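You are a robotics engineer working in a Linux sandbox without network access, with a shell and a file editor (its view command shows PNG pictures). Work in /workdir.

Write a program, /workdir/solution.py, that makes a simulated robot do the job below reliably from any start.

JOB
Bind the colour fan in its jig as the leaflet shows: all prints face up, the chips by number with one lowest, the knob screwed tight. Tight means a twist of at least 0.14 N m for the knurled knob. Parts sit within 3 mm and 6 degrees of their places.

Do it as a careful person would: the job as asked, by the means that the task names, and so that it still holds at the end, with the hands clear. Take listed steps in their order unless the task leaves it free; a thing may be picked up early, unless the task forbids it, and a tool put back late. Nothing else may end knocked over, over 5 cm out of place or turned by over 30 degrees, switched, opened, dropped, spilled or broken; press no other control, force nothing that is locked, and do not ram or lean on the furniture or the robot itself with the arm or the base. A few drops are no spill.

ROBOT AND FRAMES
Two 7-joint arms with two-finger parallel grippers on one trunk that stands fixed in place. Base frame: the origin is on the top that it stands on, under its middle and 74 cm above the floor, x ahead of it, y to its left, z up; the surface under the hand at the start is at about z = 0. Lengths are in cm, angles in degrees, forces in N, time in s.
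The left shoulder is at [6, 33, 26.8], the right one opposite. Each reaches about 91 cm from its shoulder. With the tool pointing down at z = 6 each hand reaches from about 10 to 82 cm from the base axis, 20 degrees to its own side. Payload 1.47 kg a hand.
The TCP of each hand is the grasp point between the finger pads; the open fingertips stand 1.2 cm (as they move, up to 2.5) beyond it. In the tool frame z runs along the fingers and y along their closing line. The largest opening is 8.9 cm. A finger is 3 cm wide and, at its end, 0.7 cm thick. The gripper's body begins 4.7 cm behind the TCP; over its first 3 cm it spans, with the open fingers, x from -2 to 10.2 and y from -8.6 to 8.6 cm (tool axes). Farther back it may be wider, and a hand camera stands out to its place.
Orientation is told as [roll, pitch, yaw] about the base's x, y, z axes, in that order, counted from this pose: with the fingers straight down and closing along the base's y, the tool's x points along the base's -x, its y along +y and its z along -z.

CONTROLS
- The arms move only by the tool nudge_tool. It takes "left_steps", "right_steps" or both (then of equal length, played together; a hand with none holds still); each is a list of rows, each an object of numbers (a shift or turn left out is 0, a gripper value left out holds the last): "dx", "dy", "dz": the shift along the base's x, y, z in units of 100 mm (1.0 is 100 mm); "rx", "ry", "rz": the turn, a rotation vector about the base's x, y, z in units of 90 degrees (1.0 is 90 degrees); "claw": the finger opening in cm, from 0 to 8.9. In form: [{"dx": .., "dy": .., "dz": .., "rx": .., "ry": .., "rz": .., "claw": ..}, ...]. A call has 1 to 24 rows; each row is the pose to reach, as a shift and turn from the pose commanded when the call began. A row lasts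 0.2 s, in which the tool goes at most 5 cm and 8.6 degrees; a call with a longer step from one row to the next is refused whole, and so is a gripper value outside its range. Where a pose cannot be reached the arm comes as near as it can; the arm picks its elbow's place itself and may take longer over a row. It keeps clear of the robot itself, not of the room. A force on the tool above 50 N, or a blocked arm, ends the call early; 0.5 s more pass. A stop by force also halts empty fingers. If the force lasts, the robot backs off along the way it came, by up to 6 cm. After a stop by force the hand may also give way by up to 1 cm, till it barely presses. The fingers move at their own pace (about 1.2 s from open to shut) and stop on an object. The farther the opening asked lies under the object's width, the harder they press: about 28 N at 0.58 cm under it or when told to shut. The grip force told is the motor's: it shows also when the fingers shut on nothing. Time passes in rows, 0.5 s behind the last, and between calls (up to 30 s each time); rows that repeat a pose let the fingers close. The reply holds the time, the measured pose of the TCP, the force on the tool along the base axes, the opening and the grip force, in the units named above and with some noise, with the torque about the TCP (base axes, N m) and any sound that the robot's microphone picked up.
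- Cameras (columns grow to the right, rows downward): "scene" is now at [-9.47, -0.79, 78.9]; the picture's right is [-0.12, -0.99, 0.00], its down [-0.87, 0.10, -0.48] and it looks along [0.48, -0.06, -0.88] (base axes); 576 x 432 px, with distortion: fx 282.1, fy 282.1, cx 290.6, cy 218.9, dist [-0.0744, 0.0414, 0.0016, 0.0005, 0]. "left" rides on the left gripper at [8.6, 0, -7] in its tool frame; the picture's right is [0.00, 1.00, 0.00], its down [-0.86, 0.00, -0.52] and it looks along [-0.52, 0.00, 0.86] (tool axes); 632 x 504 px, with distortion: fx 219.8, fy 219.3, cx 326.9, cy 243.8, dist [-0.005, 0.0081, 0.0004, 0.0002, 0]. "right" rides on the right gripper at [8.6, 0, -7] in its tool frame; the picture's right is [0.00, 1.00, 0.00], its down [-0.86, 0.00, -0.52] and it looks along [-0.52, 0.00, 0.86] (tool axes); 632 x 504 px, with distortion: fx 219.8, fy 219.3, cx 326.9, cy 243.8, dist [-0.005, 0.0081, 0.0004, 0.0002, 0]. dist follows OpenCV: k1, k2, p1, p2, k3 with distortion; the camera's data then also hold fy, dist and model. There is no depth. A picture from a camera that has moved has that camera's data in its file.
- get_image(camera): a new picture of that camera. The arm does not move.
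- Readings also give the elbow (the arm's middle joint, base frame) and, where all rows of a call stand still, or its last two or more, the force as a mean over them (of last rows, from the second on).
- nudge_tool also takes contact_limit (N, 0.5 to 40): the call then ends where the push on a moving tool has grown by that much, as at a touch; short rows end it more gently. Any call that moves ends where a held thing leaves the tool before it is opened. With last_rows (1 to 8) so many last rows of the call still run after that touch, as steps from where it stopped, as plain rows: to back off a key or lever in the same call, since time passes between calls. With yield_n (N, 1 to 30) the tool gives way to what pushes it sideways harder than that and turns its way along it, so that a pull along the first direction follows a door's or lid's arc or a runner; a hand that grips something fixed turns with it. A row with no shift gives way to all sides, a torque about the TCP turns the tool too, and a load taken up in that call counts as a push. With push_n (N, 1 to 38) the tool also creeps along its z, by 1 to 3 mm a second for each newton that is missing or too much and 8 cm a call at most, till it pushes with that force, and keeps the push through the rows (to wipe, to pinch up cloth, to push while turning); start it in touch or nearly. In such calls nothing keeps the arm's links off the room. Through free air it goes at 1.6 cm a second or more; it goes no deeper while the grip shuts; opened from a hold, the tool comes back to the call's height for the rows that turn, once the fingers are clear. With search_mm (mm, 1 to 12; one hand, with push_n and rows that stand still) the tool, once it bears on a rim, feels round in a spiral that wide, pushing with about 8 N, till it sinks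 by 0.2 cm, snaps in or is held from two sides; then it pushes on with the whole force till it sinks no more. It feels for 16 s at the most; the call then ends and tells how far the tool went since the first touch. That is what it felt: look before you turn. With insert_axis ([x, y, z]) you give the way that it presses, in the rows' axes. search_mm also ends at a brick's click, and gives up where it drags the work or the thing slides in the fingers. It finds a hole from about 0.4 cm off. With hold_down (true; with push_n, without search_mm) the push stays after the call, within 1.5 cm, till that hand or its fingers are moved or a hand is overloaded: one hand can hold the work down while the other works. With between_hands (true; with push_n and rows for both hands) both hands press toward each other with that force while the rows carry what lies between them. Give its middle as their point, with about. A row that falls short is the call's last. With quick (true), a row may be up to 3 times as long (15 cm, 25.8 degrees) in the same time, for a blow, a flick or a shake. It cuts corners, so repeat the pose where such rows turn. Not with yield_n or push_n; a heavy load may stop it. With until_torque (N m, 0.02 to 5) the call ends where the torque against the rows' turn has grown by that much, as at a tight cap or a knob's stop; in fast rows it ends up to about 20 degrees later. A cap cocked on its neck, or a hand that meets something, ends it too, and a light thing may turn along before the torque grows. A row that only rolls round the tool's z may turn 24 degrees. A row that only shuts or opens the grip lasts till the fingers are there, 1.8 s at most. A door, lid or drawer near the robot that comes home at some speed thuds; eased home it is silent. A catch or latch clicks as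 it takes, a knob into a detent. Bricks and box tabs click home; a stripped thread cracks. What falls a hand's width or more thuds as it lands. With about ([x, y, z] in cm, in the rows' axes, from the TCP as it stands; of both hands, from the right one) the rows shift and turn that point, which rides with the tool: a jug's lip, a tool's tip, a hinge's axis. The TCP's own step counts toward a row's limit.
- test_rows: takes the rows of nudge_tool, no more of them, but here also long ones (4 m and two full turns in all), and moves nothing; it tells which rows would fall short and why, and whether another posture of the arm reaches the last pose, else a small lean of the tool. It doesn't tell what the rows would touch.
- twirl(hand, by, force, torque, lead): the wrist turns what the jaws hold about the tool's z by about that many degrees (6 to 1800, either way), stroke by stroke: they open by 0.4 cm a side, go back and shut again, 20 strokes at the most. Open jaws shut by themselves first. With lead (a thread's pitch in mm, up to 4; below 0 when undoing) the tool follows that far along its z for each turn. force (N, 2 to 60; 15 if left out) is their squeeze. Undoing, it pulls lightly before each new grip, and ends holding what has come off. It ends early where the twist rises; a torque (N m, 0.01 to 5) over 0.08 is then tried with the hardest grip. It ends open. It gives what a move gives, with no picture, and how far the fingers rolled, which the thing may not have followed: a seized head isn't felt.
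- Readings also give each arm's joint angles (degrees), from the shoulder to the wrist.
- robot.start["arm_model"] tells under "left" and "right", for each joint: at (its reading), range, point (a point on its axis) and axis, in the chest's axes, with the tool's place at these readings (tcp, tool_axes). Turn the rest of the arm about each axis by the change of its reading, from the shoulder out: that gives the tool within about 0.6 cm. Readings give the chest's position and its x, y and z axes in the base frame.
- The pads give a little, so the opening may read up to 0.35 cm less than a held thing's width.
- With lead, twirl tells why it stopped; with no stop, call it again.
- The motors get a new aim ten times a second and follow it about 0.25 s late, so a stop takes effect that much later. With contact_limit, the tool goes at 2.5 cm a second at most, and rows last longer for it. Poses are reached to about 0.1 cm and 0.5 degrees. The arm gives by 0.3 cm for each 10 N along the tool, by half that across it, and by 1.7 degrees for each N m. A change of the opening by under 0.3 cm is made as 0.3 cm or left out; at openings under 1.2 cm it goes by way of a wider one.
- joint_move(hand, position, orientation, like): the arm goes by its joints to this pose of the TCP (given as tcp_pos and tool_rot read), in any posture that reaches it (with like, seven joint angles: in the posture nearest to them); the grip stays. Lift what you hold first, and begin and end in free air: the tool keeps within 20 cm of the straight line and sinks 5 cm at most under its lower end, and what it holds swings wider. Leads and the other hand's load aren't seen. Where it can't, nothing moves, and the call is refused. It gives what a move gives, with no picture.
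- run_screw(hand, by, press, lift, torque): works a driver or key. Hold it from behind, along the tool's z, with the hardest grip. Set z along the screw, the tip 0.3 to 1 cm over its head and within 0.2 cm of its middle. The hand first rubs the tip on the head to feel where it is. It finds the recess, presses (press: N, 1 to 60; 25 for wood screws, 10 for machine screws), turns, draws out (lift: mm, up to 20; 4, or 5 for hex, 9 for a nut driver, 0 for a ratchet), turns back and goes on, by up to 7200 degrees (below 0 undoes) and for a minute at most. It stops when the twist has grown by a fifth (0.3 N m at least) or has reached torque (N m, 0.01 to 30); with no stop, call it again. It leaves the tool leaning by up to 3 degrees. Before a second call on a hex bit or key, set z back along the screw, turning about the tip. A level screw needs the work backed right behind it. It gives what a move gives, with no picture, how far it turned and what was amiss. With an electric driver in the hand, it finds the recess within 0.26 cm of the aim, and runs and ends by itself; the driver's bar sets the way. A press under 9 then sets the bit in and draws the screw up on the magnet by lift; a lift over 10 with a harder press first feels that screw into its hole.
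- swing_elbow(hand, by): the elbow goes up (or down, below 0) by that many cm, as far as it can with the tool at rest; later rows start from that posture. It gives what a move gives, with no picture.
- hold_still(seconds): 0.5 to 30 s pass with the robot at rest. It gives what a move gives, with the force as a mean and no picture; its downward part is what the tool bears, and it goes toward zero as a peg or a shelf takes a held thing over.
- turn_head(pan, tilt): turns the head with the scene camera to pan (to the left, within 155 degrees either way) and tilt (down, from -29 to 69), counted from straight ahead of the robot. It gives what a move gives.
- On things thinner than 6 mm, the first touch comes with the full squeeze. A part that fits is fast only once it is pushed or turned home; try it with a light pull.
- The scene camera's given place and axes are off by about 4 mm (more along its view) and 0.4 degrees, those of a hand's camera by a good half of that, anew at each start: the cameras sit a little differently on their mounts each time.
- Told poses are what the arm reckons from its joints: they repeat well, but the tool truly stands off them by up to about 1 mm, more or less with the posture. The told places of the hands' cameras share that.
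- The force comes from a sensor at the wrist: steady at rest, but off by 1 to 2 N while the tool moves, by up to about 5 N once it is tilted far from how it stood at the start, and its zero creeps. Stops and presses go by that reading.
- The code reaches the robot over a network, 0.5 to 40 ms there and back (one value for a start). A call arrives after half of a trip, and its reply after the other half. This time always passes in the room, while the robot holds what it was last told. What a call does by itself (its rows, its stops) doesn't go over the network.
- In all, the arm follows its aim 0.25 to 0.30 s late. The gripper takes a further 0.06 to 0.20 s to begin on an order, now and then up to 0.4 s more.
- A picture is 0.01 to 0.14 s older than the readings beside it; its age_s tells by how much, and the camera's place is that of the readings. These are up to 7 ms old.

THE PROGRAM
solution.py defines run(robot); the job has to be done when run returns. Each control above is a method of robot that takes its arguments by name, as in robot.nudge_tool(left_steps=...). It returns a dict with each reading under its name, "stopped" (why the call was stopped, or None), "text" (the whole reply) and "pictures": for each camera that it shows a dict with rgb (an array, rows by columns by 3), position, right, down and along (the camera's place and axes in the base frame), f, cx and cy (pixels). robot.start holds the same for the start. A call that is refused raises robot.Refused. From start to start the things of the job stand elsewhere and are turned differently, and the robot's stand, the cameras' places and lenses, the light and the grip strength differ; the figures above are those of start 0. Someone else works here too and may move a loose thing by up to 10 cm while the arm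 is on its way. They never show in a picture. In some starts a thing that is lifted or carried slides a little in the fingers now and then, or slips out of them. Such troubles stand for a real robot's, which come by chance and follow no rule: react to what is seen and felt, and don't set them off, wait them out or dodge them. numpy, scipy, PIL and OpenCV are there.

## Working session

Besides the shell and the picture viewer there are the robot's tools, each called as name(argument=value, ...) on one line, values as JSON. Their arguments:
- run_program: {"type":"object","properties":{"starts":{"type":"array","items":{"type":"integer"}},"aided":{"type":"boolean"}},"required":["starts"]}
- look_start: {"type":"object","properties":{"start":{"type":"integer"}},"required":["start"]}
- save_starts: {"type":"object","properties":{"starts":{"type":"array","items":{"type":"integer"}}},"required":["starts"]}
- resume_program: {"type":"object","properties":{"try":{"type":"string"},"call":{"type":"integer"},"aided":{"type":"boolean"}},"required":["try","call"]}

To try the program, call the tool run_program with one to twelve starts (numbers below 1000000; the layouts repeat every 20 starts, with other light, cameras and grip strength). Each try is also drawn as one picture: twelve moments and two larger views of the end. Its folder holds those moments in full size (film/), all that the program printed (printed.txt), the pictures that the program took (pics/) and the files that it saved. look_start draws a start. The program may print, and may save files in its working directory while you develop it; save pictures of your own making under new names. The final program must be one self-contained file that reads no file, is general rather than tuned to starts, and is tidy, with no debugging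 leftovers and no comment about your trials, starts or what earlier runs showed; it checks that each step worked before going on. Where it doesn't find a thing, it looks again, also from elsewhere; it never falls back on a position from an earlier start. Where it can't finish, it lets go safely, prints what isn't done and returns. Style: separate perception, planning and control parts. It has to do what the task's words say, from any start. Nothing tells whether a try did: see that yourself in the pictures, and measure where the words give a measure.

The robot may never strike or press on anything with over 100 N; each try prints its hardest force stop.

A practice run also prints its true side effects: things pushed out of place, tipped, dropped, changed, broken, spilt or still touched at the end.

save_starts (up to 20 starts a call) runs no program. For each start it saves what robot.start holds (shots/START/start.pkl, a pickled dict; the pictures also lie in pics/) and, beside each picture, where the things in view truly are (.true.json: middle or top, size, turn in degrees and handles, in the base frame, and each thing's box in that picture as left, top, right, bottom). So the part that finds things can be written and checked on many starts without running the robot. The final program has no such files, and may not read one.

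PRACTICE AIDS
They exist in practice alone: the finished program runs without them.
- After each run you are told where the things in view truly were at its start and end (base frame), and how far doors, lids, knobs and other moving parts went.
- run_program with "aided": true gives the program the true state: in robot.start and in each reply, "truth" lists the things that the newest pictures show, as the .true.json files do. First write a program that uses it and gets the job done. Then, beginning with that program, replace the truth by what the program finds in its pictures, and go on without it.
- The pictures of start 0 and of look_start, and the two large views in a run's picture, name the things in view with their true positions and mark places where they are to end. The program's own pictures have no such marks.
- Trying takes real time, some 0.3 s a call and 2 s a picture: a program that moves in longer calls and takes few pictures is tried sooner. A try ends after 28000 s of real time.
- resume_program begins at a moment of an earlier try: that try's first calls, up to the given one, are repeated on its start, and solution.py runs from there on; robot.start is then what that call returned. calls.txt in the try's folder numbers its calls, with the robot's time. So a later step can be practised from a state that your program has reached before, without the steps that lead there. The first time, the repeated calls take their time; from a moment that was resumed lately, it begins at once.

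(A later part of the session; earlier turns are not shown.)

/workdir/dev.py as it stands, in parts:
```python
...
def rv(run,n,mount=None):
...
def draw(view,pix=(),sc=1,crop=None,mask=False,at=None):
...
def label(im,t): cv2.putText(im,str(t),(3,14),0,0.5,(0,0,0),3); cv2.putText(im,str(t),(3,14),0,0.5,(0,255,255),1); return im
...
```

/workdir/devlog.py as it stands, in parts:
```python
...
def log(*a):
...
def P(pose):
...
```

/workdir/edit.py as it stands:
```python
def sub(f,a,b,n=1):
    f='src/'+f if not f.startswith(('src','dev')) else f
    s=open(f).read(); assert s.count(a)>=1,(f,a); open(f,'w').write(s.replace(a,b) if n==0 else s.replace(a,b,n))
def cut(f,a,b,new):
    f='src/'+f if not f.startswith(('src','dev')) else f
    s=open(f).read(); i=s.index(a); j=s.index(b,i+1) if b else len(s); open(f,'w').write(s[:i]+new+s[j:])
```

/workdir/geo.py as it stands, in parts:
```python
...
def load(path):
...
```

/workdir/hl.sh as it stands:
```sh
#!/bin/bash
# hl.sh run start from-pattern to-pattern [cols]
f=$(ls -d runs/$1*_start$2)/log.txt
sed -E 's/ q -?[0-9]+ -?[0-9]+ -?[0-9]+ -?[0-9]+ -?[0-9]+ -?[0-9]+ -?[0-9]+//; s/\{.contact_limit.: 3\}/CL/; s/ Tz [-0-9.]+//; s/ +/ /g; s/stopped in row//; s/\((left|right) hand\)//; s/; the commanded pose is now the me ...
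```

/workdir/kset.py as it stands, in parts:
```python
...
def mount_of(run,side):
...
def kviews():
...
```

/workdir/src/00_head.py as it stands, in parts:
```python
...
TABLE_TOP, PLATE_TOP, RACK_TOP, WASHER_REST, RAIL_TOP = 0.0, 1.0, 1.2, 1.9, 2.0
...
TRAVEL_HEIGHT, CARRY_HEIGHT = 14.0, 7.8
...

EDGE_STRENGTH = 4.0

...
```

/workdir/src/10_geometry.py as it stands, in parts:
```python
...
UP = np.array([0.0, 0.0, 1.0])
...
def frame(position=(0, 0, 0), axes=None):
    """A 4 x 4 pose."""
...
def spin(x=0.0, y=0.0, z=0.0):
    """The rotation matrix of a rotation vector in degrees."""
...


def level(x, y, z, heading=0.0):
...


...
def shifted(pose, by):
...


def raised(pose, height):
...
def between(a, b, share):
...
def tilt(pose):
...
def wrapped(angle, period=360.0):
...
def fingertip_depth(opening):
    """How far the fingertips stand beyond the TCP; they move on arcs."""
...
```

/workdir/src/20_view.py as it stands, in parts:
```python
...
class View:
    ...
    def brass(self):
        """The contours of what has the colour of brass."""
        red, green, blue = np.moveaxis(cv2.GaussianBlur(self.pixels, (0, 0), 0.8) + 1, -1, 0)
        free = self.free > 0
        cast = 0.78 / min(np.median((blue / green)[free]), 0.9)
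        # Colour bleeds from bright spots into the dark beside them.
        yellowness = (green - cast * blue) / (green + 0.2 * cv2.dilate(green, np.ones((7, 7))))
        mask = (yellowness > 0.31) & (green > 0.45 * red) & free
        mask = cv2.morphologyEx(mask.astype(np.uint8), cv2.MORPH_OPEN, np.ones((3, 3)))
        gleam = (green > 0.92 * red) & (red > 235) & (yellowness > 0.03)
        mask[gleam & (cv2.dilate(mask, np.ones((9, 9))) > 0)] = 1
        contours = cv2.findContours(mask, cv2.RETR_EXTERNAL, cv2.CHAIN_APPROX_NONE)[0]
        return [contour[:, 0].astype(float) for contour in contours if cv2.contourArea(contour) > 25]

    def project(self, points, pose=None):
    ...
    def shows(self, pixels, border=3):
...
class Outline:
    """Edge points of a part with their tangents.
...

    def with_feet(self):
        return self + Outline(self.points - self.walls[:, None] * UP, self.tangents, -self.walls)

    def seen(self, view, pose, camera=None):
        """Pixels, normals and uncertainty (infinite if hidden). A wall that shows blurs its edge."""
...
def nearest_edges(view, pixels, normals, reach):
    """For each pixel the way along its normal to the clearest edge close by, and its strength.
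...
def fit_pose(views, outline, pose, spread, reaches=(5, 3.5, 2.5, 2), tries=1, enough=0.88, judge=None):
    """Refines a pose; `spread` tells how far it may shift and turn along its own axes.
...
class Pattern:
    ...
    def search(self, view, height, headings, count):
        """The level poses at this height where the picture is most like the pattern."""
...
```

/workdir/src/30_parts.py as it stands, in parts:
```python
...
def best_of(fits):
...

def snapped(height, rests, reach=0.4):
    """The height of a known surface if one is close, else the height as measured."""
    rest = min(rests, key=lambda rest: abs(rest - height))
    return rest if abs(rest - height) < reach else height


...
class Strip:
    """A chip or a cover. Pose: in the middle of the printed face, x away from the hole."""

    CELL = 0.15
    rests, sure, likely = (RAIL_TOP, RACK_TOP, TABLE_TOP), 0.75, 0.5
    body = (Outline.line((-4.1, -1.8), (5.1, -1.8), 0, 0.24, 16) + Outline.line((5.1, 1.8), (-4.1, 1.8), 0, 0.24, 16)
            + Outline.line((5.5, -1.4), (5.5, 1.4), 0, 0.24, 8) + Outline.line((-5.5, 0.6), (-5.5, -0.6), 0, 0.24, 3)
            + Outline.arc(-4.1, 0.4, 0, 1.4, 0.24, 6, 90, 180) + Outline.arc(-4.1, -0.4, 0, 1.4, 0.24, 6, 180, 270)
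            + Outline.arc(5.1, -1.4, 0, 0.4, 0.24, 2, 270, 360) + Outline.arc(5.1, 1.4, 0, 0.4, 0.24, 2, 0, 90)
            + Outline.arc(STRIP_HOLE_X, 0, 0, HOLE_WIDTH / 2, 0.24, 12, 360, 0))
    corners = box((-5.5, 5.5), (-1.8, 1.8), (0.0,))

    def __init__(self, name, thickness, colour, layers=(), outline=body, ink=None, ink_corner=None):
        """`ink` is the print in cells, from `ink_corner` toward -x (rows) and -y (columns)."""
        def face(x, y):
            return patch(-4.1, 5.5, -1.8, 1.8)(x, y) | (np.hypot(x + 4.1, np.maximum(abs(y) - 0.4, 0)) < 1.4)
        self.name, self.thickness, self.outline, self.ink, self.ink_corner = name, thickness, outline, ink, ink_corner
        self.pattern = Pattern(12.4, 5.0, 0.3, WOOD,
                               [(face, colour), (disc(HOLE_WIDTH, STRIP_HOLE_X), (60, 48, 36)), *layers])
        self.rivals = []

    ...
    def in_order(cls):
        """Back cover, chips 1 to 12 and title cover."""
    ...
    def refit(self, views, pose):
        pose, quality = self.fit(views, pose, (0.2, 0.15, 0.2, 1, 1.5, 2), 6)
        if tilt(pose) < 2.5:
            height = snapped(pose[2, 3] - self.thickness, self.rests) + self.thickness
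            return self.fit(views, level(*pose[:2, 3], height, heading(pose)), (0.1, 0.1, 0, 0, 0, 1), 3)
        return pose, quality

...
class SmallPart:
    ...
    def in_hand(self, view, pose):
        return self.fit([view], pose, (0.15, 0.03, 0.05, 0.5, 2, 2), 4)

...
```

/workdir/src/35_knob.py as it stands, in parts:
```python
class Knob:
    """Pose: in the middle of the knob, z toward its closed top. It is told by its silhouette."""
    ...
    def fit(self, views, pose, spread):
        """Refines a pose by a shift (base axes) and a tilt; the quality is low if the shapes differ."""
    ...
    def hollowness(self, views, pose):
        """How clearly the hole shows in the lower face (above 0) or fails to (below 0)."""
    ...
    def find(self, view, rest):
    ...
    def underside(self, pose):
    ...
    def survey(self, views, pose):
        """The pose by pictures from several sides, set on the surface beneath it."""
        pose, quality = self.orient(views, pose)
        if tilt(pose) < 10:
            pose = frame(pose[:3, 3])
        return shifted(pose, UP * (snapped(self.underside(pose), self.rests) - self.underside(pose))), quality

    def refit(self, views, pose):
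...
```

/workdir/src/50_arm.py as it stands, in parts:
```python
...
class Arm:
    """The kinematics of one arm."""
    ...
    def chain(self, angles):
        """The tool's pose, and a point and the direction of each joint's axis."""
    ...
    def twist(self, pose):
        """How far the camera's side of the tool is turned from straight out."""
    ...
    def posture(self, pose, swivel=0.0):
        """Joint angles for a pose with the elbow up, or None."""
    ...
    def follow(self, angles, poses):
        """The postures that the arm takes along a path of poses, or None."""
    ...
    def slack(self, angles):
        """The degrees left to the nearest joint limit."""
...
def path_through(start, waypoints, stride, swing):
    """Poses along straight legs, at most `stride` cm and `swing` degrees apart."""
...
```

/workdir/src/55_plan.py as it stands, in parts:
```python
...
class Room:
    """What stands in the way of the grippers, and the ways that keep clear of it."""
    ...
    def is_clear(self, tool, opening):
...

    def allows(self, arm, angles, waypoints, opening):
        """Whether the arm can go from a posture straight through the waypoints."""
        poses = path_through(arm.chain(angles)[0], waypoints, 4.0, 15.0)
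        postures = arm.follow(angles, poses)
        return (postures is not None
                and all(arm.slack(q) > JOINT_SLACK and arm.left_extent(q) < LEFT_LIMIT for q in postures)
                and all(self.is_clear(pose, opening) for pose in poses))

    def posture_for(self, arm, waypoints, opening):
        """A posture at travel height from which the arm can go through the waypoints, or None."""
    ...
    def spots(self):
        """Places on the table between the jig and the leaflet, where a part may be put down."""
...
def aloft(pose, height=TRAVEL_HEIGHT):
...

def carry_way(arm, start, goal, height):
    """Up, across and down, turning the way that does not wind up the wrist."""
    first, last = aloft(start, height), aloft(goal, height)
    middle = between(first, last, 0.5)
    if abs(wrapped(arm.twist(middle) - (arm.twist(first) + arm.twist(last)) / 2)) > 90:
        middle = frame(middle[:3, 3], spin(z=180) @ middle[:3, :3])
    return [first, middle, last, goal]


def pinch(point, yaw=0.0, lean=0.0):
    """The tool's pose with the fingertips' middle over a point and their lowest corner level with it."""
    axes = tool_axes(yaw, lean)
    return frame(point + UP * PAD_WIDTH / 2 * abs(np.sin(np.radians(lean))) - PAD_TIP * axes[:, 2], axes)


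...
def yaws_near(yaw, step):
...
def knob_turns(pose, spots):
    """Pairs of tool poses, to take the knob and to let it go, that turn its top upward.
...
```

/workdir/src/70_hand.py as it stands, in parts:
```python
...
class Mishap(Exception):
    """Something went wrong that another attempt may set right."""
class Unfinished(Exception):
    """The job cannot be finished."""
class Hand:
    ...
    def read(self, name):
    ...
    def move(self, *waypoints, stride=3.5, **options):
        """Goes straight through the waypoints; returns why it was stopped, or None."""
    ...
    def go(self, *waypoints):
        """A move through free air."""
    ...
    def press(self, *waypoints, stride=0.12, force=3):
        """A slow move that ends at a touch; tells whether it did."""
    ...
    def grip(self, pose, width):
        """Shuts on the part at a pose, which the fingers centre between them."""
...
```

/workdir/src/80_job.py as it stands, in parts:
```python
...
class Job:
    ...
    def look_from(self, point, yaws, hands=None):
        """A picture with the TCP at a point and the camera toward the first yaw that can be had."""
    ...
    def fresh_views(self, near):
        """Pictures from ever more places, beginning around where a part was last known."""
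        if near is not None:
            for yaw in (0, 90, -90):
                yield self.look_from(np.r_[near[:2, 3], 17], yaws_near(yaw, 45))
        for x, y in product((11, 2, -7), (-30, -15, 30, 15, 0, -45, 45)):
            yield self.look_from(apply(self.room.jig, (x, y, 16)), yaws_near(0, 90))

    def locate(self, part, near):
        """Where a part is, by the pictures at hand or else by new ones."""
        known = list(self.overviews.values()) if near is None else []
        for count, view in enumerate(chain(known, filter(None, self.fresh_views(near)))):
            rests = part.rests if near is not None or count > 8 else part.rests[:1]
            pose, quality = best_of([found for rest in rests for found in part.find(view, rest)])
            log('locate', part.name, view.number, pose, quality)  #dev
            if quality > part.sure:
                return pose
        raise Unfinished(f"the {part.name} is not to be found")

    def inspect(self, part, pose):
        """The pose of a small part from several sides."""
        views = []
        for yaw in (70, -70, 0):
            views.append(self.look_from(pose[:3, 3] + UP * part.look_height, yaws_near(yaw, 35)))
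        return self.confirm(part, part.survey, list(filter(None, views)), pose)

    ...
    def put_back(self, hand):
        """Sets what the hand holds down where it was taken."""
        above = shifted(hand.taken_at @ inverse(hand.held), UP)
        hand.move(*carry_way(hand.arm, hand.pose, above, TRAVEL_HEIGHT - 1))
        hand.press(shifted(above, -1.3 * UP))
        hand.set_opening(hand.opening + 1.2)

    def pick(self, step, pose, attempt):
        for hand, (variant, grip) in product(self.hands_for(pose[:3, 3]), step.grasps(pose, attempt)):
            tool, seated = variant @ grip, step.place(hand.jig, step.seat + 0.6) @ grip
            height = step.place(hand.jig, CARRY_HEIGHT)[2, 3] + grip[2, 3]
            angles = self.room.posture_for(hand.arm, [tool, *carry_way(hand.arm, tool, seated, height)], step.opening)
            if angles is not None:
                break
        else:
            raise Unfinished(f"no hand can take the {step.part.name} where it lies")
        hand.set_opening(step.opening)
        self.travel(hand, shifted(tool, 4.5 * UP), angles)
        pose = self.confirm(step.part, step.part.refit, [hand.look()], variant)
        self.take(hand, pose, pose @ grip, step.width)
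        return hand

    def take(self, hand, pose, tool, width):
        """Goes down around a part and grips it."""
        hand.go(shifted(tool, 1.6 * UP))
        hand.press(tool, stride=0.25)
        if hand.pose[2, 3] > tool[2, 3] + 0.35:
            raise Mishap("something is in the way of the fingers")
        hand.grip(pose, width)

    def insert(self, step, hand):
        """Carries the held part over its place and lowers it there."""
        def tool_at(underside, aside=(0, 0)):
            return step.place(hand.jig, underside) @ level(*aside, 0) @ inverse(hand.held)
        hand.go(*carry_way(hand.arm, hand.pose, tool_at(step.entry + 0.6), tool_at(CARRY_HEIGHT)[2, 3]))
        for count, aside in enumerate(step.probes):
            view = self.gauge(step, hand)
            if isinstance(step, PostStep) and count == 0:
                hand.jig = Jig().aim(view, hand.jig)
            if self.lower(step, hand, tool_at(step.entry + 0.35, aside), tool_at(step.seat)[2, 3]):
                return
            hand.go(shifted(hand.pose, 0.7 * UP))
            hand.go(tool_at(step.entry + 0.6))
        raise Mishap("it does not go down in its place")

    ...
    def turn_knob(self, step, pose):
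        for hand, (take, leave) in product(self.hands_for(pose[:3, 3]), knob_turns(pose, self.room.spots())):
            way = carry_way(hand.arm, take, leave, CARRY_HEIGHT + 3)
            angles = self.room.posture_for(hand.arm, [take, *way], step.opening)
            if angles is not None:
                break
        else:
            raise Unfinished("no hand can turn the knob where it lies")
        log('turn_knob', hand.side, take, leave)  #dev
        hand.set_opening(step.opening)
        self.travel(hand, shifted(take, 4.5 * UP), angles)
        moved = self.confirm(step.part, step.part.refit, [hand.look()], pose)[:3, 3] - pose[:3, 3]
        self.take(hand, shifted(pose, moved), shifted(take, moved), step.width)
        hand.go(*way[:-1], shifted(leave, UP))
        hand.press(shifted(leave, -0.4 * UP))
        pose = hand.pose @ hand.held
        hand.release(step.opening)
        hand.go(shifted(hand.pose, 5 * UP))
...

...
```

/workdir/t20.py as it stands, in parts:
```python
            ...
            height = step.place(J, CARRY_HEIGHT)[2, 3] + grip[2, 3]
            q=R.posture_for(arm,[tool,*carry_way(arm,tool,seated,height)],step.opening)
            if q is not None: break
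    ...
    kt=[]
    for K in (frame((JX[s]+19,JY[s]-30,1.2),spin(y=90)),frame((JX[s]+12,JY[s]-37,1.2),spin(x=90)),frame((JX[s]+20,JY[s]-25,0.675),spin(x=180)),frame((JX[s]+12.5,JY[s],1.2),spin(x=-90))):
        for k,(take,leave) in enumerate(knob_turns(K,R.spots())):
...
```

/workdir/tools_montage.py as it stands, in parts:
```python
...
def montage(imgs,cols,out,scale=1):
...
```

```bash
cd /workdir; for s in 13 9 37 26; do echo "-- $s"; ./hl.sh 018 $s "= post" "= back" | grep -E "^(gauge|insert|check)"; ./hl.sh 018 $s "= knob" "" | grep -v "#" | grep -v " 0.0$"; done
```

```text
-- 13
gauge (0.05 -0.03 -0.00 | 0.2 0.0 -0.6) 0.91
insert underside 1.51 short 0.01 (-0.03 -0.01 1.51 | -0.2 0.0 -0.5)
check (-0.04 -0.03 -0.01 | -0.2 0.4 -0.1) 0.66
========= knob
locate knob 100 (51.10 -15.86 1.76 | -172.6 -2.2 -0.5) 0.96
confirm knob (51.10 -15.86 1.76 | -172.6 -2.2 -0.5) -> (51.18 -15.75 0.71 | 178.4 1.7 -89.4) 0.89
turn_knob right (51.18 -16.49 3.03 | -180.0 22.0 -90.0) (43.39 6.62 2.60 | -180.0 -58.0 90.0)
confirm knob (51.18 -15.75 0.71 | 178.4 1.7 -89.4) -> (51.16 -15.71 0.71 | -179.9 1.5 -89.4) 0.87
confirm knob (43.42 8.82 1.53 | 173.5 -78.7 94.8) -> (43.05 8.42 1.23 | -33.6 86.2 55.2) 0.86
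turn_knob right (43.08 9.89 2.91 | 180.0 12.0 88.8) (43.39 7.70 2.92 | -180.0 -58.0 90.0)
confirm knob (43.05 8.42 1.23 | -33.6 86.2 55.2) -> (43.02 8.41 1.23 | -6.7 72.6 81.8) 0.83
confirm knob (43.44 8.79 0.96 | -0.9 16.6 87.4) -> (43.40 8.74 0.68 | 0.0 0.0 0.0) 0.86
confirm knob (43.40 8.74 0.68 | 0.0 0.0 0.0) -> (43.36 8.74 0.68 | -0.0 0.0 -0.0) 0.86
gauge (0.14 -0.05 -0.00 | 0.0 0.0 0.0) 0.88
insert underside 6.66 short 0.78 (0.08 -0.02 7.33 | 0.0 0.0 -0.2)
check (0.01 -0.02 0.13 | -0.1 0.1 -0.0) 0.89
-- 9
gauge (0.05 0.01 -0.00 | -0.3 -0.2 0.4) 0.95
insert underside 1.5 short -0.0 (0.02 0.02 1.50 | -0.2 -0.2 -0.1)
check (0.04 -0.01 -0.01 | 0.1 0.2 -0.2) 0.58
========= knob
locate knob 144 (48.64 -37.50 1.47 | -41.8 78.4 -26.1) 0.87
confirm knob (48.64 -37.50 1.47 | -41.8 78.4 -26.1) -> (48.60 -37.43 1.23 | -107.3 82.6 -89.4) 0.78
turn_knob right (50.00 -36.98 2.91 | 180.0 12.0 17.7) (43.46 -11.10 3.00 | -180.0 -58.0 90.0)
confirm knob (48.60 -37.43 1.23 | -107.3 82.6 -89.4) -> (48.94 -37.46 1.23 | -172.7 57.7 -145.4) 0.12
MISHAP knob the knob is not where it was seen
locate knob 149 (48.74 -37.55 1.96 | -17.6 45.7 179.9) 0.81
confirm knob (48.74 -37.55 1.96 | -17.6 45.7 179.9) -> (48.59 -37.44 1.22 | -98.4 82.6 -80.4) 0.78
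turn_knob right (49.99 -36.99 2.91 | 180.0 12.0 17.9) (43.46 -11.11 2.99 | -180.0 -58.0 90.0)
confirm knob (48.59 -37.44 1.22 | -98.4 82.6 -80.4) -> (48.68 -37.40 1.22 | -81.3 82.6 -68.9) 0.84
confirm knob (43.44 -10.06 1.04 | -2.7 20.8 82.7) -> (43.45 -10.18 0.68 | 0.0 0.0 0.0) 0.86
confirm knob (43.45 -10.18 0.68 | 0.0 0.0 -30.0) -> (43.44 -10.15 0.68 | -0.0 0.0 -30.0) 0.84
gauge (0.02 -0.03 -0.00 | -0.0 -0.0 0.0) 0.9
insert underside 6.68 short 0.8 (0.04 -0.01 7.35 | -0.1 -0.3 0.2)
check (-0.01 0.01 0.20 | 0.0 0.1 0.0) 0.9
-- 37
gauge (0.04 -0.03 0.00 | 0.1 -0.5 -0.8) 0.95
insert underside 1.52 short 0.02 (0.02 -0.08 1.52 | -0.1 -0.1 0.1)
check (0.04 -0.03 -0.02 | 0.2 -0.3 0.2) 0.72
========= knob
locate knob 71 (44.99 -27.71 2.18 | 4.8 39.6 -0.3) 0.84
confirm knob (44.99 -27.71 2.18 | 4.8 39.6 -0.3) -> (45.06 -27.52 1.21 | 20.7 30.4 42.2) 0.81
turn_knob right (46.52 -27.38 2.91 | 180.0 12.0 5.5) (43.36 -0.72 2.92 | 180.0 -24.2 90.0)
confirm knob (45.06 -27.52 1.21 | 20.7 30.4 42.2) -> (45.01 -27.55 1.21 | 22.4 33.2 43.5) 0.76
confirm knob (43.40 -0.94 0.75 | 0.2 0.0 120.5) -> (43.38 -0.93 0.68 | 0.0 0.0 0.0) 0.88
confirm knob (43.38 -0.93 0.68 | 0.0 0.0 0.0) -> (43.33 -0.95 0.68 | 0.0 0.0 0.0) 0.87
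gauge (0.02 0.01 -0.00 | -0.0 -0.0 0.0) 0.92
insert underside 6.63 short 0.75 (-0.01 0.05 7.30 | -0.2 0.0 -0.0)
check (-0.00 0.01 0.21 | 0.1 0.1 0.0) 0.89
-- 26
gauge (-0.02 0.04 0.00 | -0.2 -1.2 0.4) 0.86
insert underside 1.54 short 0.04 (-0.03 -0.05 1.54 | -0.1 0.0 -0.1)
check (-0.07 -0.01 0.02 | -0.4 0.6 0.1) 0.7
========= knob
locate knob 85 (46.44 -32.52 1.29 | 4.6 87.6 -167.2) 0.84
confirm knob (46.44 -32.52 1.29 | 4.6 87.6 -167.2) -> (46.30 -32.63 1.24 | -41.8 84.6 -33.8) 0.84
```

```bash
cd /workdir; cat > t31.py <<'E'
from kset import *
S=Strip.in_order(); IX={s.name:k for k,s in enumerate(S)}
def cases(run):
    L=open(f'runs/{run}/log.txt').read().split('\n'); out=[]; seen=set()
    for i,l in enumerate(L):
        m=re.match(r'confirm (chip \d+|back cover|title cover)',l)
        if m and m.group(1) not in seen:
            seen.add(m.group(1))
            n=int(re.search(r'v(\d+)',L[i-1]).group(1)); k=IX[m.group(1)]
            n0=int([x for x in L[:i] if x.startswith('locate')][-1].split('(')[0].split()[-1])
            a=re.findall(r'-?[\d.]+',l.split('->')[1]); out.append((n0,n,k,level(*map(float,a[:2]),2+S[k].thickness,float(a[5]))))
    return out
if __name__=='__main__':
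  rows=[]
  B=Strip.body; groups=np.split(np.arange(len(B.points)),np.cumsum([16,16,8,3,12,4]))
  for run in ('018_start13','018_start9','018_start37','018_start26','016_start2','016_start7'):
    M={s:mount_of(run,s)[0] for s in('left','right')}; acc={'left':[],'right':[]}
    for n0,n,k,C in cases(run):
        v=rv(run,n); v.pose=v.told@M[v.side]
        p,q=fit_pose([v],S[k].outline,C,(.2,.2,.3,0,0,1),tries=2)
        p0,q=fit_pose([v],S[k].outline,C,(.2,.2,0,0,0,1),tries=2)
        px,nn,sg=S[k].outline.seen(v,p0); keep=v.shows(px); miss,st=nearest_edges(v,px,nn,2.5); miss[~keep|(st<3)]=np.nan
        g=[np.nanmedian(miss[ix]) for ix in groups]
        lab=[np.nanmedian(miss[len(B.points)+8*j:][:8]) for j in range(4)] if 0<k<12 else [np.nan]*4
        rows.append([k,p[2,3]-C[2,3],*g,*lab]); acc[v.side].append(p[2,3]-C[2,3])
    print(run,{s:(np.round(np.mean(a),2),np.round(np.std(a),2),round(M[s][2,3],2)) for s,a in acc.items()})
  rows=np.array(rows); print('k dz | -y +y +x -x round corner hole | label')
  for k in range(14): print(np.nanmean(rows[rows[:,0]==k],0))
E
python3 t31.py 2>&1 | grep -v -i warn | grep -v nanme
```

```text
018_start13 {'left': (np.float64(0.15), np.float64(0.01), np.float64(0.22)), 'right': (np.float64(0.12), np.float64(0.01), np.float64(-0.02))}
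018_start9 {'left': (np.float64(0.22), np.float64(0.05), np.float64(0.27)), 'right': (np.float64(0.24), np.float64(0.03), np.float64(0.39))}
018_start37 {'left': (np.float64(0.27), np.float64(0.06), np.float64(-0.27)), 'right': (np.float64(0.23), np.float64(0.01), np.float64(-0.23))}
018_start26 {'left': (np.float64(0.17), np.float64(0.02), np.float64(-0.31)), 'right': (np.float64(0.17), np.float64(0.01), np.float64(0.43))}
016_start2 {'left': (np.float64(0.11), np.float64(0.01), np.float64(0.57)), 'right': (np.float64(0.13), np.float64(0.01), np.float64(-0.25))}
016_start7 {'left': (np.float64(0.18), np.float64(0.04), np.float64(-0.45)), 'right': (np.float64(0.23), np.float64(0.03), np.float64(-0.6))}
k dz | -y +y +x -x round corner hole | label
[ 0.    0.13  0.21  0.21  0.89 -0.07  0.37  1.37 -0.15   nan   nan   nan   nan]
[1.   0.18 0.49 0.32 0.52 0.17 0.49 0.3  0.08 0.7  1.02 0.42 0.12]
[2.   0.18 0.39 0.4  0.22 0.57 0.78 0.16 0.17 0.44 0.46 0.39 0.24]
[3.   0.2  0.43 0.44 0.36 0.62 0.93 0.27 0.24 0.4  0.52 0.37 0.3 ]
[4.   0.19 0.3  0.35 0.54 0.32 0.65 0.45 0.12 0.38 0.84 0.51 0.06]
[5.   0.19 0.43 0.43 0.39 0.29 0.62 0.25 0.14 0.48 0.67 0.41 0.14]
[6.   0.18 0.47 0.46 0.42 0.12 0.46 0.33 0.04 0.52 1.06 0.53 0.09]
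[7.   0.2  0.42 0.38 0.44 0.51 0.91 0.32 0.14 0.51 0.75 0.34 0.12]
[8.   0.19 0.4  0.44 0.4  0.53 0.76 0.32 0.25 0.43 0.51 0.38 0.26]
[9.   0.19 0.39 0.11 0.47 0.42 0.69 0.62 0.11 0.67 0.9  0.25 0.03]
[10.    0.18  0.34  0.27  0.32  0.36  0.74  0.24  0.13  0.51  0.71  0.35  0.1 ]
[11.    0.17  0.38  0.51  0.13  0.53  0.85  0.17  0.23  0.27  0.33  0.29  0.15]
[12.    0.23  0.49  0.5   1.66 -0.08  0.51  1.43  0.14   nan   nan   nan   nan]
[13.    0.19  0.92 -0.01  0.57  0.08  0.45  0.72  0.08   nan   nan   nan   nan]
```

```bash
cd /workdir; ./hl.sh 018 13 "MISHAP chip 9" "= chip 10" | grep -v "joint\|nudge t.*gap 5" | head -14; cat > t32.py <<'E'
from kset import *
ims=[]
for run,n in (('018_start13',44),('018_start13',73),('018_start13',75),('018_start37',64)):
    v=rv(run,n); ims.append(label(draw(v,[],2,(90,130),at=(325,230))[::-1,::-1].copy(),n))
montage(ims,4,'v/a.png',1.0)
E
python3 t32.py
```

```text
MISHAP chip 9 the fingers did not get hold of it
 #292 l nudge t 425.3 26.09 19.27 13.66 | -0.5 0.2 150.7 F 0.1 0.2 -0.2 gap 4.76 0.0 
 #294 look left v074 
locate chip 9 74 (25.98 19.63 2.41 | 0.0 0.0 -29.5) 0.93
 #298 look left v075 
confirm chip 9 (25.98 19.63 2.41 | 0.0 0.0 -29.5) -> (25.95 19.63 2.24 | 0.0 0.0 -29.6) 0.85
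 #300 l nudge CL t 436.1 25.34 20.0 4.36 | -0.1 0.0 150.5 F 0.2 0.2 -0.1 gap 5.04 0.1 
 #301 l nudge t 438.2 25.38 19.92 4.46 | 0.1 0.1 150.5 F -1.1 0.5 3.3 gap 3.6 16.5 
 #302 l nudge t 440.4 29.98 8.87 9.95 | 0.3 0.3 179.8 F 0.3 0.2 -0.1 gap 3.6 16.0 
 #303 look left v076 
gauge (0.02 -0.09 0.08 | -0.0 -0.0 -0.4) 0.96
 #304 l nudge t 441.5 29.99 8.99 9.72 | 0.0 0.1 180.0 F 0.2 0.2 -0.3 gap 3.6 16.4 
 #305 l nudge CL t 445.4 30.0 8.88 8.06 | 0.0 0.0 180.0 F 0.2 0.1 0.0 gap 3.6 16.3 
 #306 l nudge CL t 447.2 29.94 8.94 6.77 | 0.0 0.0 180.0 F 0.1 0.4 -0.1 gap 3.6 16.2 
```

View /workdir/v/a.png

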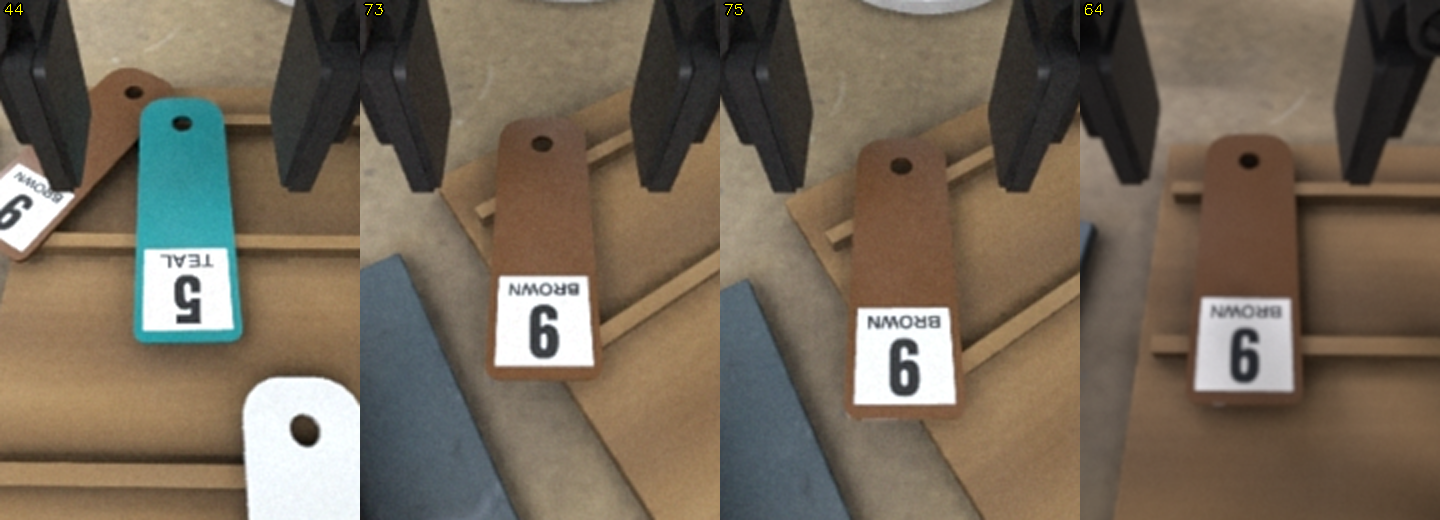

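```bash
cd /workdir; cat > t33.py <<'E'
from kset import *
d=pickle.load(open('shots/26/start.pkl','rb')); chest=frame(d['chest position'],np.array(d['chest axes']).T)
A=Arm(d['arm_model']['right'],chest); R=Room(mount_of('018_start26','left')[1]); R.stack_top=5.48; R.post_top=7
K=frame((46.3,-32.63,1.24),Rotation.from_euler('xyz',(-41.8,84.6,-33.8),degrees=True).as_matrix())
for take,leave in knob_turns(K,R.spots()):
    way=[take,*carry_way(A,take,leave,10.8)]
    q=A.posture(aloft(take),0); poses=path_through(A.chain(q)[0],way,4,15); Q=A.follow(q,poses)
    print(P(leave),[int(R.is_clear(w,3.9)) for w in way],''.join(str(int(R.is_clear(w,3.9))) for w in poses),Q and round(min(A.slack(x) for x in Q)),Q and Q[-1].round())
print(A.limits.T)
ims=[]
for n in (148,153):
    v=rv('018_start9',n,mount_of('018_start9','right')[0]); ims.append(draw(v,[np.vstack(v.brass)],4,(60,50),mask=True,at=v.project((48.6,-37.4,1.2))))
montage(ims,2,'v/a.png',1.0)
E
python3 t33.py
```

```text
(38.31 -2.04 2.91 | -180.0 -58.0 90.0) [1, 1, 1, 1, 1] 111111011111111 14 [  18.   21.    7.  142.  103.   50. -161.]
(38.31 0.09 2.91 | -180.0 -58.0 -90.0) [1, 1, 1, 1, 1] 11111110111111111 13 [ 52.  57.  12.  74. -33. 105. 162.]
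(37.78 -1.90 2.91 | 180.0 -58.0 60.0) [1, 1, 1, 1, 0] 11111100111111110 1 [  32.   15.    5.  152.  152.   45. -174.]
(37.78 -0.06 2.91 | 180.0 -58.0 -60.0) [1, 1, 1, 1, 0] 11111110111111110 17 [ 47.  46.  24.  99. -56.  93. 158.]
(38.84 -1.90 2.91 | 180.0 -58.0 120.0) [1, 1, 1, 1, 0] 11111100111111100 25 [   6.   31.   15.  125.   61.   59. -150.]
(38.84 -0.06 2.91 | -180.0 -58.0 -120.0) [1, 1, 1, 1, 0] 11111110011111100 3 [ 49.  69.   3.  51. -11. 118. 172.]
(37.25 -0.98 2.91 | 180.0 -58.0 -0.0) [1, 1, 1, 1, 0] 11111101111111110 15 [-43. -64. 106. 142. -76.  -2. 160.]
(39.37 -0.98 2.91 | 180.0 -58.0 180.0) [1, 1, 0, 0, 0] 1111110000000000000 31 [  10.   61.   30.   75.    6.   97. -144.]
(38.28 -6.04 2.91 | -180.0 -58.0 90.0) [1, 1, 1, 1, 1] 111111011111111 14 [  16.   19.    3.  145.   97.   54. -161.]
(38.28 -3.91 2.91 | -180.0 -58.0 -90.0) [1, 1, 1, 1, 1] 111111101111111 11 [ 47.  51.  14.  86. -35. 100. 164.]
(37.75 -5.90 2.91 | 180.0 -58.0 60.0) [1, 1, 1, 1, 1] 111111011111111 3 [  31.   12.   -1.  156.  145.   48. -172.]
(37.75 -4.06 2.91 | 180.0 -58.0 -60.0) [1, 1, 1, 1, 0] 111111111111110 14 [ 41.  42.  27. 109. -58.  90. 161.]
(38.81 -5.90 2.91 | 180.0 -58.0 120.0) [1, 1, 1, 1, 0] 11111100111111100 23 [   4.   30.   12.  127.   59.   62. -152.]
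(38.81 -4.06 2.91 | -180.0 -58.0 -120.0) [1, 1, 1, 1, 0] 11111111111111100 4 [ 45.  60.   4.  68. -13. 110. 171.]
(37.22 -4.98 2.91 | 180.0 -58.0 -0.0) [1, 1, 1, 1, 0] 111111011111110 None None
(39.35 -4.98 2.91 | 180.0 -58.0 180.0) [1, 1, 0, 0, 0] 1111110000000000000 28 [   6.   57.   28.   82.    5.   96. -147.]
(38.34 1.96 2.91 | -180.0 -58.0 90.0) [1, 1, 1, 1, 1] 11111100111111111 15 [  20.   23.   11.  138.  107.   46. -160.]
(38.34 4.09 2.91 | -180.0 -58.0 -90.0) [1, 1, 1, 1, 1] 11111110111111111 16 [ 56.  66.  10.  57. -32. 112. 159.]
(37.81 2.10 2.91 | 180.0 -58.0 60.0) [1, 1, 1, 1, 0] 11111100111111110 -1 [  34.   18.    8.  146.  159.   42. -176.]
(37.81 3.94 2.91 | 180.0 -58.0 -60.0) [1, 1, 1, 1, 1] 11111100111111111 20 [ 53.  51.  21.  89. -54.  96. 155.]
(38.87 2.10 2.91 | 180.0 -58.0 120.0) [1, 1, 1, 1, 0] 11111100111111100 28 [   9.   34.   18.  122.   63.   56. -147.]
(38.87 3.94 2.91 | -180.0 -58.0 -120.0) [1, 1, 1, 1, 0] 11111110011111100 None None
(37.27 3.02 2.91 | 180.0 -58.0 -0.0) [1, 1, 1, 1, 0] 11111100111111110 25 [  15.   39.   54.  137. -111.   79.  150.]
(39.40 3.02 2.91 | 180.0 -58.0 180.0) [1, 1, 0, 0, 0] 1111110000000000000 35 [  14.   66.   31.   67.    6.  100. -140.]
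[[-175. -116. -175.   -3. -175.  -95. -175.]
 [ 175.  118.  175.  181.  175.  178.  175.]]
```

View /workdir/v/a.png

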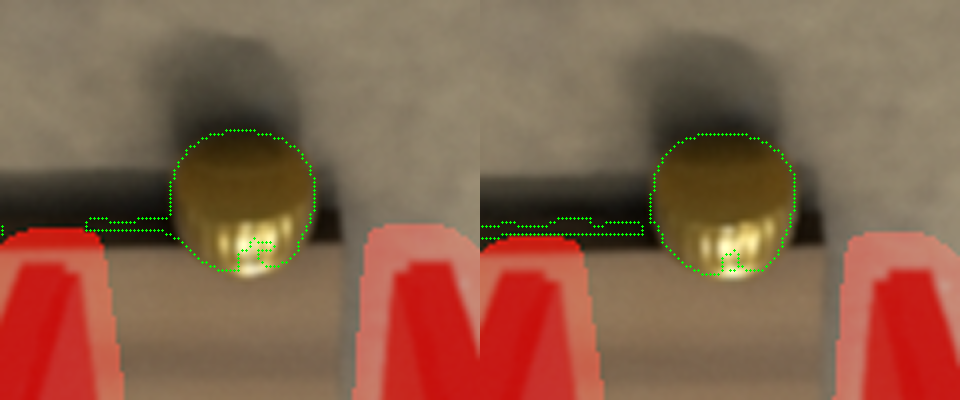

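```bash
cd /workdir; cat > st.py <<'E'
import re,sys,glob,numpy as np
for f in sorted(glob.glob(f'runs/{sys.argv[1]}*/log.txt')):
    part=''; out=[]; Q={}
    for l in open(f):
        if l.startswith('====='): part=l[10:].strip()
        a=list(map(float,re.findall(r'-?\d+\.\d+',l)))
        kind='strip' if 'chip' in part or 'cover' in part else part
        if l.startswith(('gauge','check','confirm')): Q.setdefault(l.split()[0]+':'+kind,[]).append(a[-1])
        if l.startswith('gauge') and (max(abs(a[0]),abs(a[1]),abs(a[2]))>0.25 or max(map(abs,a[3:6]))>2): out.append(f'{part} {l.strip()}')
        if l.startswith('check') and (max(abs(a[0]),abs(a[1]),abs(a[2]))>0.3 or max(map(abs,a[3:6]))>2): out.append(f'{part} {l.strip()}')
        if l.startswith('insert') and 'short' in l:
            s=float(re.search(r'short (-?[\d.]+)',l).group(1))
            if s>0.2 and not (part=='knob' and s<0.95): out.append(f'{part} {l.strip()}')
        if 'STOP' in l and not re.search('TOUCH|torque asked',l) or 'REFUSED' in l or 'out of reach' in l: out.append(part+' '+re.sub(r' F .* (STOP|REFUSED)',r' \1',l.strip())[:170])
    print(f.split('/')[1],'minq',' '.join(f'{k}={min(v):.2f}' for k,v in Q.items() if min(v)<0.75))
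    for o in out[:12]: print('    ',o)
E
python3 st.py 016_start[26]; python3 st.py 018
```

```text
016_start2 minq gauge:post=0.58 check:post=0.70 gauge:washer=0.65 check:washer=0.64
     chip 6 #197 r nudge  t 262.4 24.99 -21.6 10.3 | 0.6 -11.7 176.3 STOP stopped in row 8 (right hand): the held thing left the tool; the commanded pose is now the measured one
     chip 12 insert (0, 0) underside 5.67 short 0.41
     washer gauge (0.07 0.01 0.00 | -0.0 2.6 -0.0) 0.65
016_start6 minq confirm:strip=0.65 gauge:washer=0.67 confirm:knob=0.00
     washer gauge (0.05 -0.01 0.01 | -0.0 3.3 -0.0) 0.67
018_start13 minq check:post=0.66 confirm:strip=0.68
     chip 5 #163 l nudge  t 233.5 26.6 36.0 10.18 | -0.2 0.2 -177.6 STOP stopped in row 4 (left hand): the held thing left the tool; the commanded pose is now the measured one
     chip 5 #174 l nudge  t 250.4 28.41 20.86 10.22 | 0.0 -12.2 -177.8 STOP stopped in row 9 (left hand): the held thing left the tool; the commanded pose is now the measured one
     chip 5 #184 l nudge  t 265.1 30.26 24.2 4.74 | 0.1 0.1 -175.1 STOP stopped in row 2 (left hand): the held thing left the tool; the commanded pose is now the measured one
     chip 8 insert underside 5.66 short 1.3 (-0.00 0.01 5.90 | 0.1 0.4 0.3)
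     washer gauge (0.05 -0.03 0.01 | -0.0 3.2 -0.0) 0.96
018_start26 minq confirm:post=0.74 check:post=0.70 confirm:strip=0.69
     back cover insert underside 6.31 short 3.89 (-0.01 -0.02 6.61 | -0.0 -0.0 -0.3)
     washer gauge (0.06 0.05 0.01 | 0.1 2.5 0.0) 0.92
018_start37 minq check:post=0.72 confirm:strip=0.45 check:strip=0.73 check:washer=0.72
     chip 2 check (0.06 -0.00 0.31 | -0.1 -0.5 -0.1) 0.92
     washer gauge (-0.01 -0.01 0.02 | -0.0 2.2 -0.0) 0.83
018_start9 minq check:post=0.58 confirm:strip=0.56 check:strip=0.68 gauge:washer=0.71 check:washer=0.67 confirm:knob=0.12
     washer gauge (0.05 -0.01 0.01 | -0.0 2.6 -0.0) 0.71
```

```bash
cd /workdir; python3 - <<'E'
from edit import *
v='20_view.py'
sub(v,"(green + 0.2 * cv2.dilate(green, np.ones((7, 7))))","(green + np.maximum(0.2 * cv2.dilate(green, np.ones((7, 7))), 0.14 * self.brightness))")
sub(v,"        yellowness = (green - cast * blue) / (green + np.maximum(0.2 * cv2.dilate(green, np.ones((7, 7))), 0.14 * self.brightness))","        bleed = np.maximum(0.2 * cv2.dilate(green, np.ones((7, 7))), 0.14 * self.brightness)\n        yellowness = (green - cast * blue) / (green + bleed)")
sub(v,"        contours = cv2.findContours(mask,","        mask = cv2.morphologyEx(mask, cv2.MORPH_CLOSE, np.ones((3, 3)))\n        mask = cv2.morphologyEx(mask, cv2.MORPH_OPEN, cv2.getStructuringElement(cv2.MORPH_ELLIPSE, (5, 5)))\n        contours = cv2.findContours(mask,")
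sub(v,'''    def with_feet(self):''','''    def grown(self, by):
        return Outline(self.points + by * np.cross(self.tangents, UP), self.tangents, self.walls)

    def with_feet(self):''')
p='30_parts.py'
sub(p,"def snapped(height, rests, reach=0.4):","def snapped(height, rests, reach):")
sub(p,"self.rests) + self.thickness","self.rests, 0.14) + self.thickness")
sub(p,"rests, sure, likely = (RAIL_TOP, RACK_TOP, TABLE_TOP), 0.75, 0.5","rests, sure, likely = (RAIL_TOP, RACK_TOP, TABLE_TOP), 0.7, 0.4")
sub(p,"        self.name, self.thickness, self.outline, self.ink, self.ink_corner = name, thickness, outline, ink, ink_corner\n","        self.name, self.thickness, self.ink, self.ink_corner = name, thickness, ink, ink_corner\n        self.outline = outline.grown(EDGE_BLOOM)\n")
sub(p,"        pose, quality = self.fit(views, pose, (0.2, 0.15, 0.2, 1, 1.5, 2), 6)","        pose, quality = self.fit(views, pose, (0.2, 0.25, 0.2, 1, 1.5, 2), 10)")
sub(p,"(0.15, 0.03, 0.05, 0.5, 2, 2), 4)","(0.15, 0.03, 0.05, 0.5, 1, 2), 4)")
sub('00_head.py',"EDGE_STRENGTH = 4.0","# The change of colour per pixel that makes a clear edge; how much larger a strip looks than it is.\nEDGE_STRENGTH, EDGE_BLOOM = 4.0, 0.035")
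sub('35_knob.py',"snapped(self.underside(pose), self.rests)","snapped(self.underside(pose), self.rests, 0.4)")
q='55_plan.py'
cut(q,"def carry_way","def pinch","")
sub(q,'''    def allows(self''','''    def way(self, arm, start, goal, height, opening):
        """Up, across and down: round the leaflet, and turning the way that does not wind up the wrist."""
        first, last = aloft(start, height), aloft(goal, height)
        middle = between(first, last, 0.5)
        if abs(wrapped(arm.twist(middle) - (arm.twist(first) + arm.twist(last)) / 2)) > 90:
            middle = frame(middle[:3, 3], spin(z=180) @ middle[:3, :3])
        for bow in (0, 4, 8, 12):
            way = [first, shifted(middle, -bow * self.jig[:3, 0]), last, goal]
            if all(self.is_clear(pose, opening) for pose in path_through(first, way[1:3], 4.0, 15.0)):
                break
        return way

    def allows(self''')
j='80_job.py'
sub(j,"carry_way(hand.arm, hand.pose, above, TRAVEL_HEIGHT - 1)","self.room.way(hand.arm, hand.pose, above, TRAVEL_HEIGHT - 1, hand.opening)")
sub(j,"            angles = self.room.posture_for(hand.arm, [tool, *carry_way(hand.arm, tool, seated, height)], step.opening)","            way = self.room.way(hand.arm, tool, seated, height, step.opening)\n            angles = self.room.posture_for(hand.arm, [tool, *way], step.opening)")
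sub(j,"hand.go(*carry_way(hand.arm, hand.pose, tool_at(step.entry + 0.6), tool_at(CARRY_HEIGHT)[2, 3]))","hand.go(*self.room.way(hand.arm, hand.pose, tool_at(step.entry + 0.6), tool_at(CARRY_HEIGHT)[2, 3], step.opening))")
sub(j,"carry_way(hand.arm, take, leave, CARRY_HEIGHT + 3)","self.room.way(hand.arm, take, leave, CARRY_HEIGHT + 3, step.opening)")
cut(j,"    def take(self","    def insert",'''    def take(self, hand, pose, tool, width):
        """Goes down around a part and grips it. The fingertips sink as they shut, so it feels that deep first."""
        sink = fingertip_depth(width) - fingertip_depth(hand.opening) + 0.02
        hand.go(shifted(tool, 1.6 * UP))
        hand.press(shifted(tool, -sink * UP), stride=0.2)
        height = hand.pose[2, 3] + sink
        if height > tool[2, 3] + 0.5:
            raise Mishap("something is in the way of the fingers")
        hand.move(raised(tool, max(height, tool[2, 3])))
        hand.grip(pose, width)

''')
sub(j,"for x, y in product((11, 2, -7), (-30, -15, 30, 15, 0, -45, 45)):","for y, x in product((-30, -15, 0, 15, 30, -45, 45), (11, 2, -7)):")
cut(j,"    def locate(self","    def inspect",'''    def locate(self, part, near):
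        """Where a part is, by the pictures at hand or else by new ones."""
        def spot(view, rests):
            found = best_of([found for rest in rests for found in part.find(view, rest)] if view else [])
            log('locate', part.name, view and view.number, *found)  #dev
            return found
        known = list(self.overviews.values()) if near is None else []
        for view in chain(known, self.fresh_views(near)):
            pose, quality = spot(view, part.rests[:1] if view in known else part.rests)
            if part.likely < quality <= part.sure:
                pose, quality = spot(self.look_from(pose[:3, 3] + 10 * UP, yaws_near(0, 45)), part.rests)
                quality += 0.15
            if quality > part.sure:
                return pose
        raise Unfinished(f"the {part.name} is not to be found")

''')
E
sed -i 's/carry_way(arm,tool,seated,height)/R.way(arm,tool,seated,height,step.opening)/; s/carry_way(A\[.right.\],take,leave,10.8)/R.way(A["right"],take,leave,10.8,3.9)/; s/frame((JX\[s\]+19,JY\[s\]-30,1.2),spin(y=90))/frame((JX[s]+20.4,JY[s]-31.6,1.2),spin(z=8)@spin(y=90))/' t20.py; python3 t20.py | cut -d' ' -f1,18-; python3 t31.py 2>&1 | grep left | sed 's/np.float64//g'
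cat > t34.py <<'E'
from kset import *
K=Knob(); D=kviews(); D['18_9']=[rv('018_start9',n) for n in (144,145,146,147,148)]
az=lambda p:np.degrees(np.arctan2(p[1,2],p[0,2]))
for k,V in D.items():
    if k in('16_2','16_7b'): V=V[:4]
    p,q=best_of(K.find(V[0],0.3)); p2,q2=K.survey(V[1:4],p)
    print(k,round(q,2),p2[:3,3],round(tilt(p2)),round(az(p2)),round(q2,2),'hol %.2f %.2f'%(K.hollowness(V[1:4],p2),K.hollowness(V[1:4],p2@frame(axes=spin(x=180)))),[round(K.refit([v],p2)[1],2) for v in V[1:]])
E
python3 t34.py
```

```text
0 [True, True] [0, 0, 3, 0] 1.7
1 [True, True] [0, 1, 3, 0] 2.3
2 [True, True] [0, 0, 3, 0] 1.6
3 [True, True] [0, 0, 3, 0] 1.0
4 [True, True] [0, 0, 3, 0] 0.9
5 [True, True] [0, 0, 3, 0] 1.3
6 [True, True] [0, 0, 3, 0] 1.2
7 [True, True] [0, 0, 3, 0] 1.2
8 [True, True] [0, 0, 3, 0] 1.4
9 [True, True] [0, 0, 3, 0] 1.3
10 [True, True] [0, 0, 3, 0] 1.7
11 [True, True] [0, 0, 3, 0] 1.4
12 [True, True] [0, 0, 3, 0] 1.3
13 [True, True] [0, 0, 3, 0] 1.2
14 [True, True] [0, 1, 3, 0] 1.8
15 [True, True] [0, 0, 3, 0] 1.3
16 [True, True] [0, 0, 3, 0] 1.1
17 [True, True] [0, 0, 3, 0] 1.0
18 [True, True] [0, 0, 3, 0] 1.2
19 [True, True] [0, 0, 3, 0] 1.3
018_start13 {'left': ((-0.02), (0.03), (0.22)), 'right': ((-0.05), (0.02), (-0.02))}
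018_start9 {'left': ((0.07), (0.05), (0.27)), 'right': ((0.07), (0.03), (0.39))}
018_start37 {'left': ((0.1), (0.05), (-0.27)), 'right': ((0.05), (0.01), (-0.23))}
018_start26 {'left': ((-0.0), (0.02), (-0.31)), 'right': ((0.0), (0.01), (0.43))}
016_start2 {'left': ((-0.05), (0.04), (0.57)), 'right': ((-0.03), (0.01), (-0.25))}
016_start7 {'left': ((0.01), (0.03), (-0.45)), 'right': ((0.07), (0.02), (-0.6))}
5_1 0.88 [ 48.47 -26.64   1.15] 176 -18 0.84 hol 2.65 0.00 [0.9, 0.87, 0.85, 0.89]
5_3 0.8 [ 44.62 -33.56   1.24] 87 -102 0.81 hol 0.00 -0.42 [0.86, 0.84, 0.77, 0.89]
5_6 0.86 [ 46.14 -32.77   1.21] 91 9 0.88 hol 1.23 0.00 [0.91, 0.88, 0.9, 0.82]
5_7 0.82 [ 42.49 -26.1    1.9 ] 38 -13 0.79 hol 0.00 -1.14 [0.81, 0.84, 0.86, 0.87]
5_9 0.82 [ 48.72 -37.72   0.59] 92 20 0.79 hol 0.86 0.00 [0.85, 0.89, 0.81, 0.77]
5_10 0.78 [ 42.03 -37.76   1.22] 91 -85 0.74 hol 0.37 0.00 [0.8, 0.82, 0.84, 0.87]
5_12 0.84 [ 38.9  -42.95   1.21] 90 95 0.84 hol 0.00 0.32 [0.86, 0.83, 0.89, 0.92]
5_17 0.91 [ 44.93 -27.37   1.23] 39 -1 0.85 hol 0.00 -1.08 [0.89, 0.9, 0.88, 0.88]
5_16 0.86 [ 42.9  -27.24   2.29] 0 0 0.8 hol 0.00 -2.52 [0.89, 0.88, 0.85, 0.76]
16_1 0.91 [ 48.49 -26.86   0.71] 178 163 0.88 hol 2.60 0.00 [0.89, 0.85, 0.89, 0.89]
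16_6 0.76 [ 46.14 -32.75   1.22] 88 11 0.78 hol 0.00 -0.83 [0.81, 0.89, 0.72, 0.73]
16_2 0.84 [ 42.72 -38.03   1.88] 0 0 0.82 hol 0.00 -2.35 [0.8, 0.79, 0.83]
16_7 0.86 [ 42.47 -26.23   1.2 ] 35 -22 0.8 hol 0.00 -2.54 [0.82, 0.81, 0.82, 0.77]
16_7b 0.88 [43.41  4.18  0.68] 0 0 0.84 hol 0.00 -2.49 [0.85, 0.86, 0.8]
18_9 0.84 [ 48.59 -37.43   1.23] 93 18 0.77 hol 0.00 -0.69 [0.83, 0.92, 0.69, 0.86]
```

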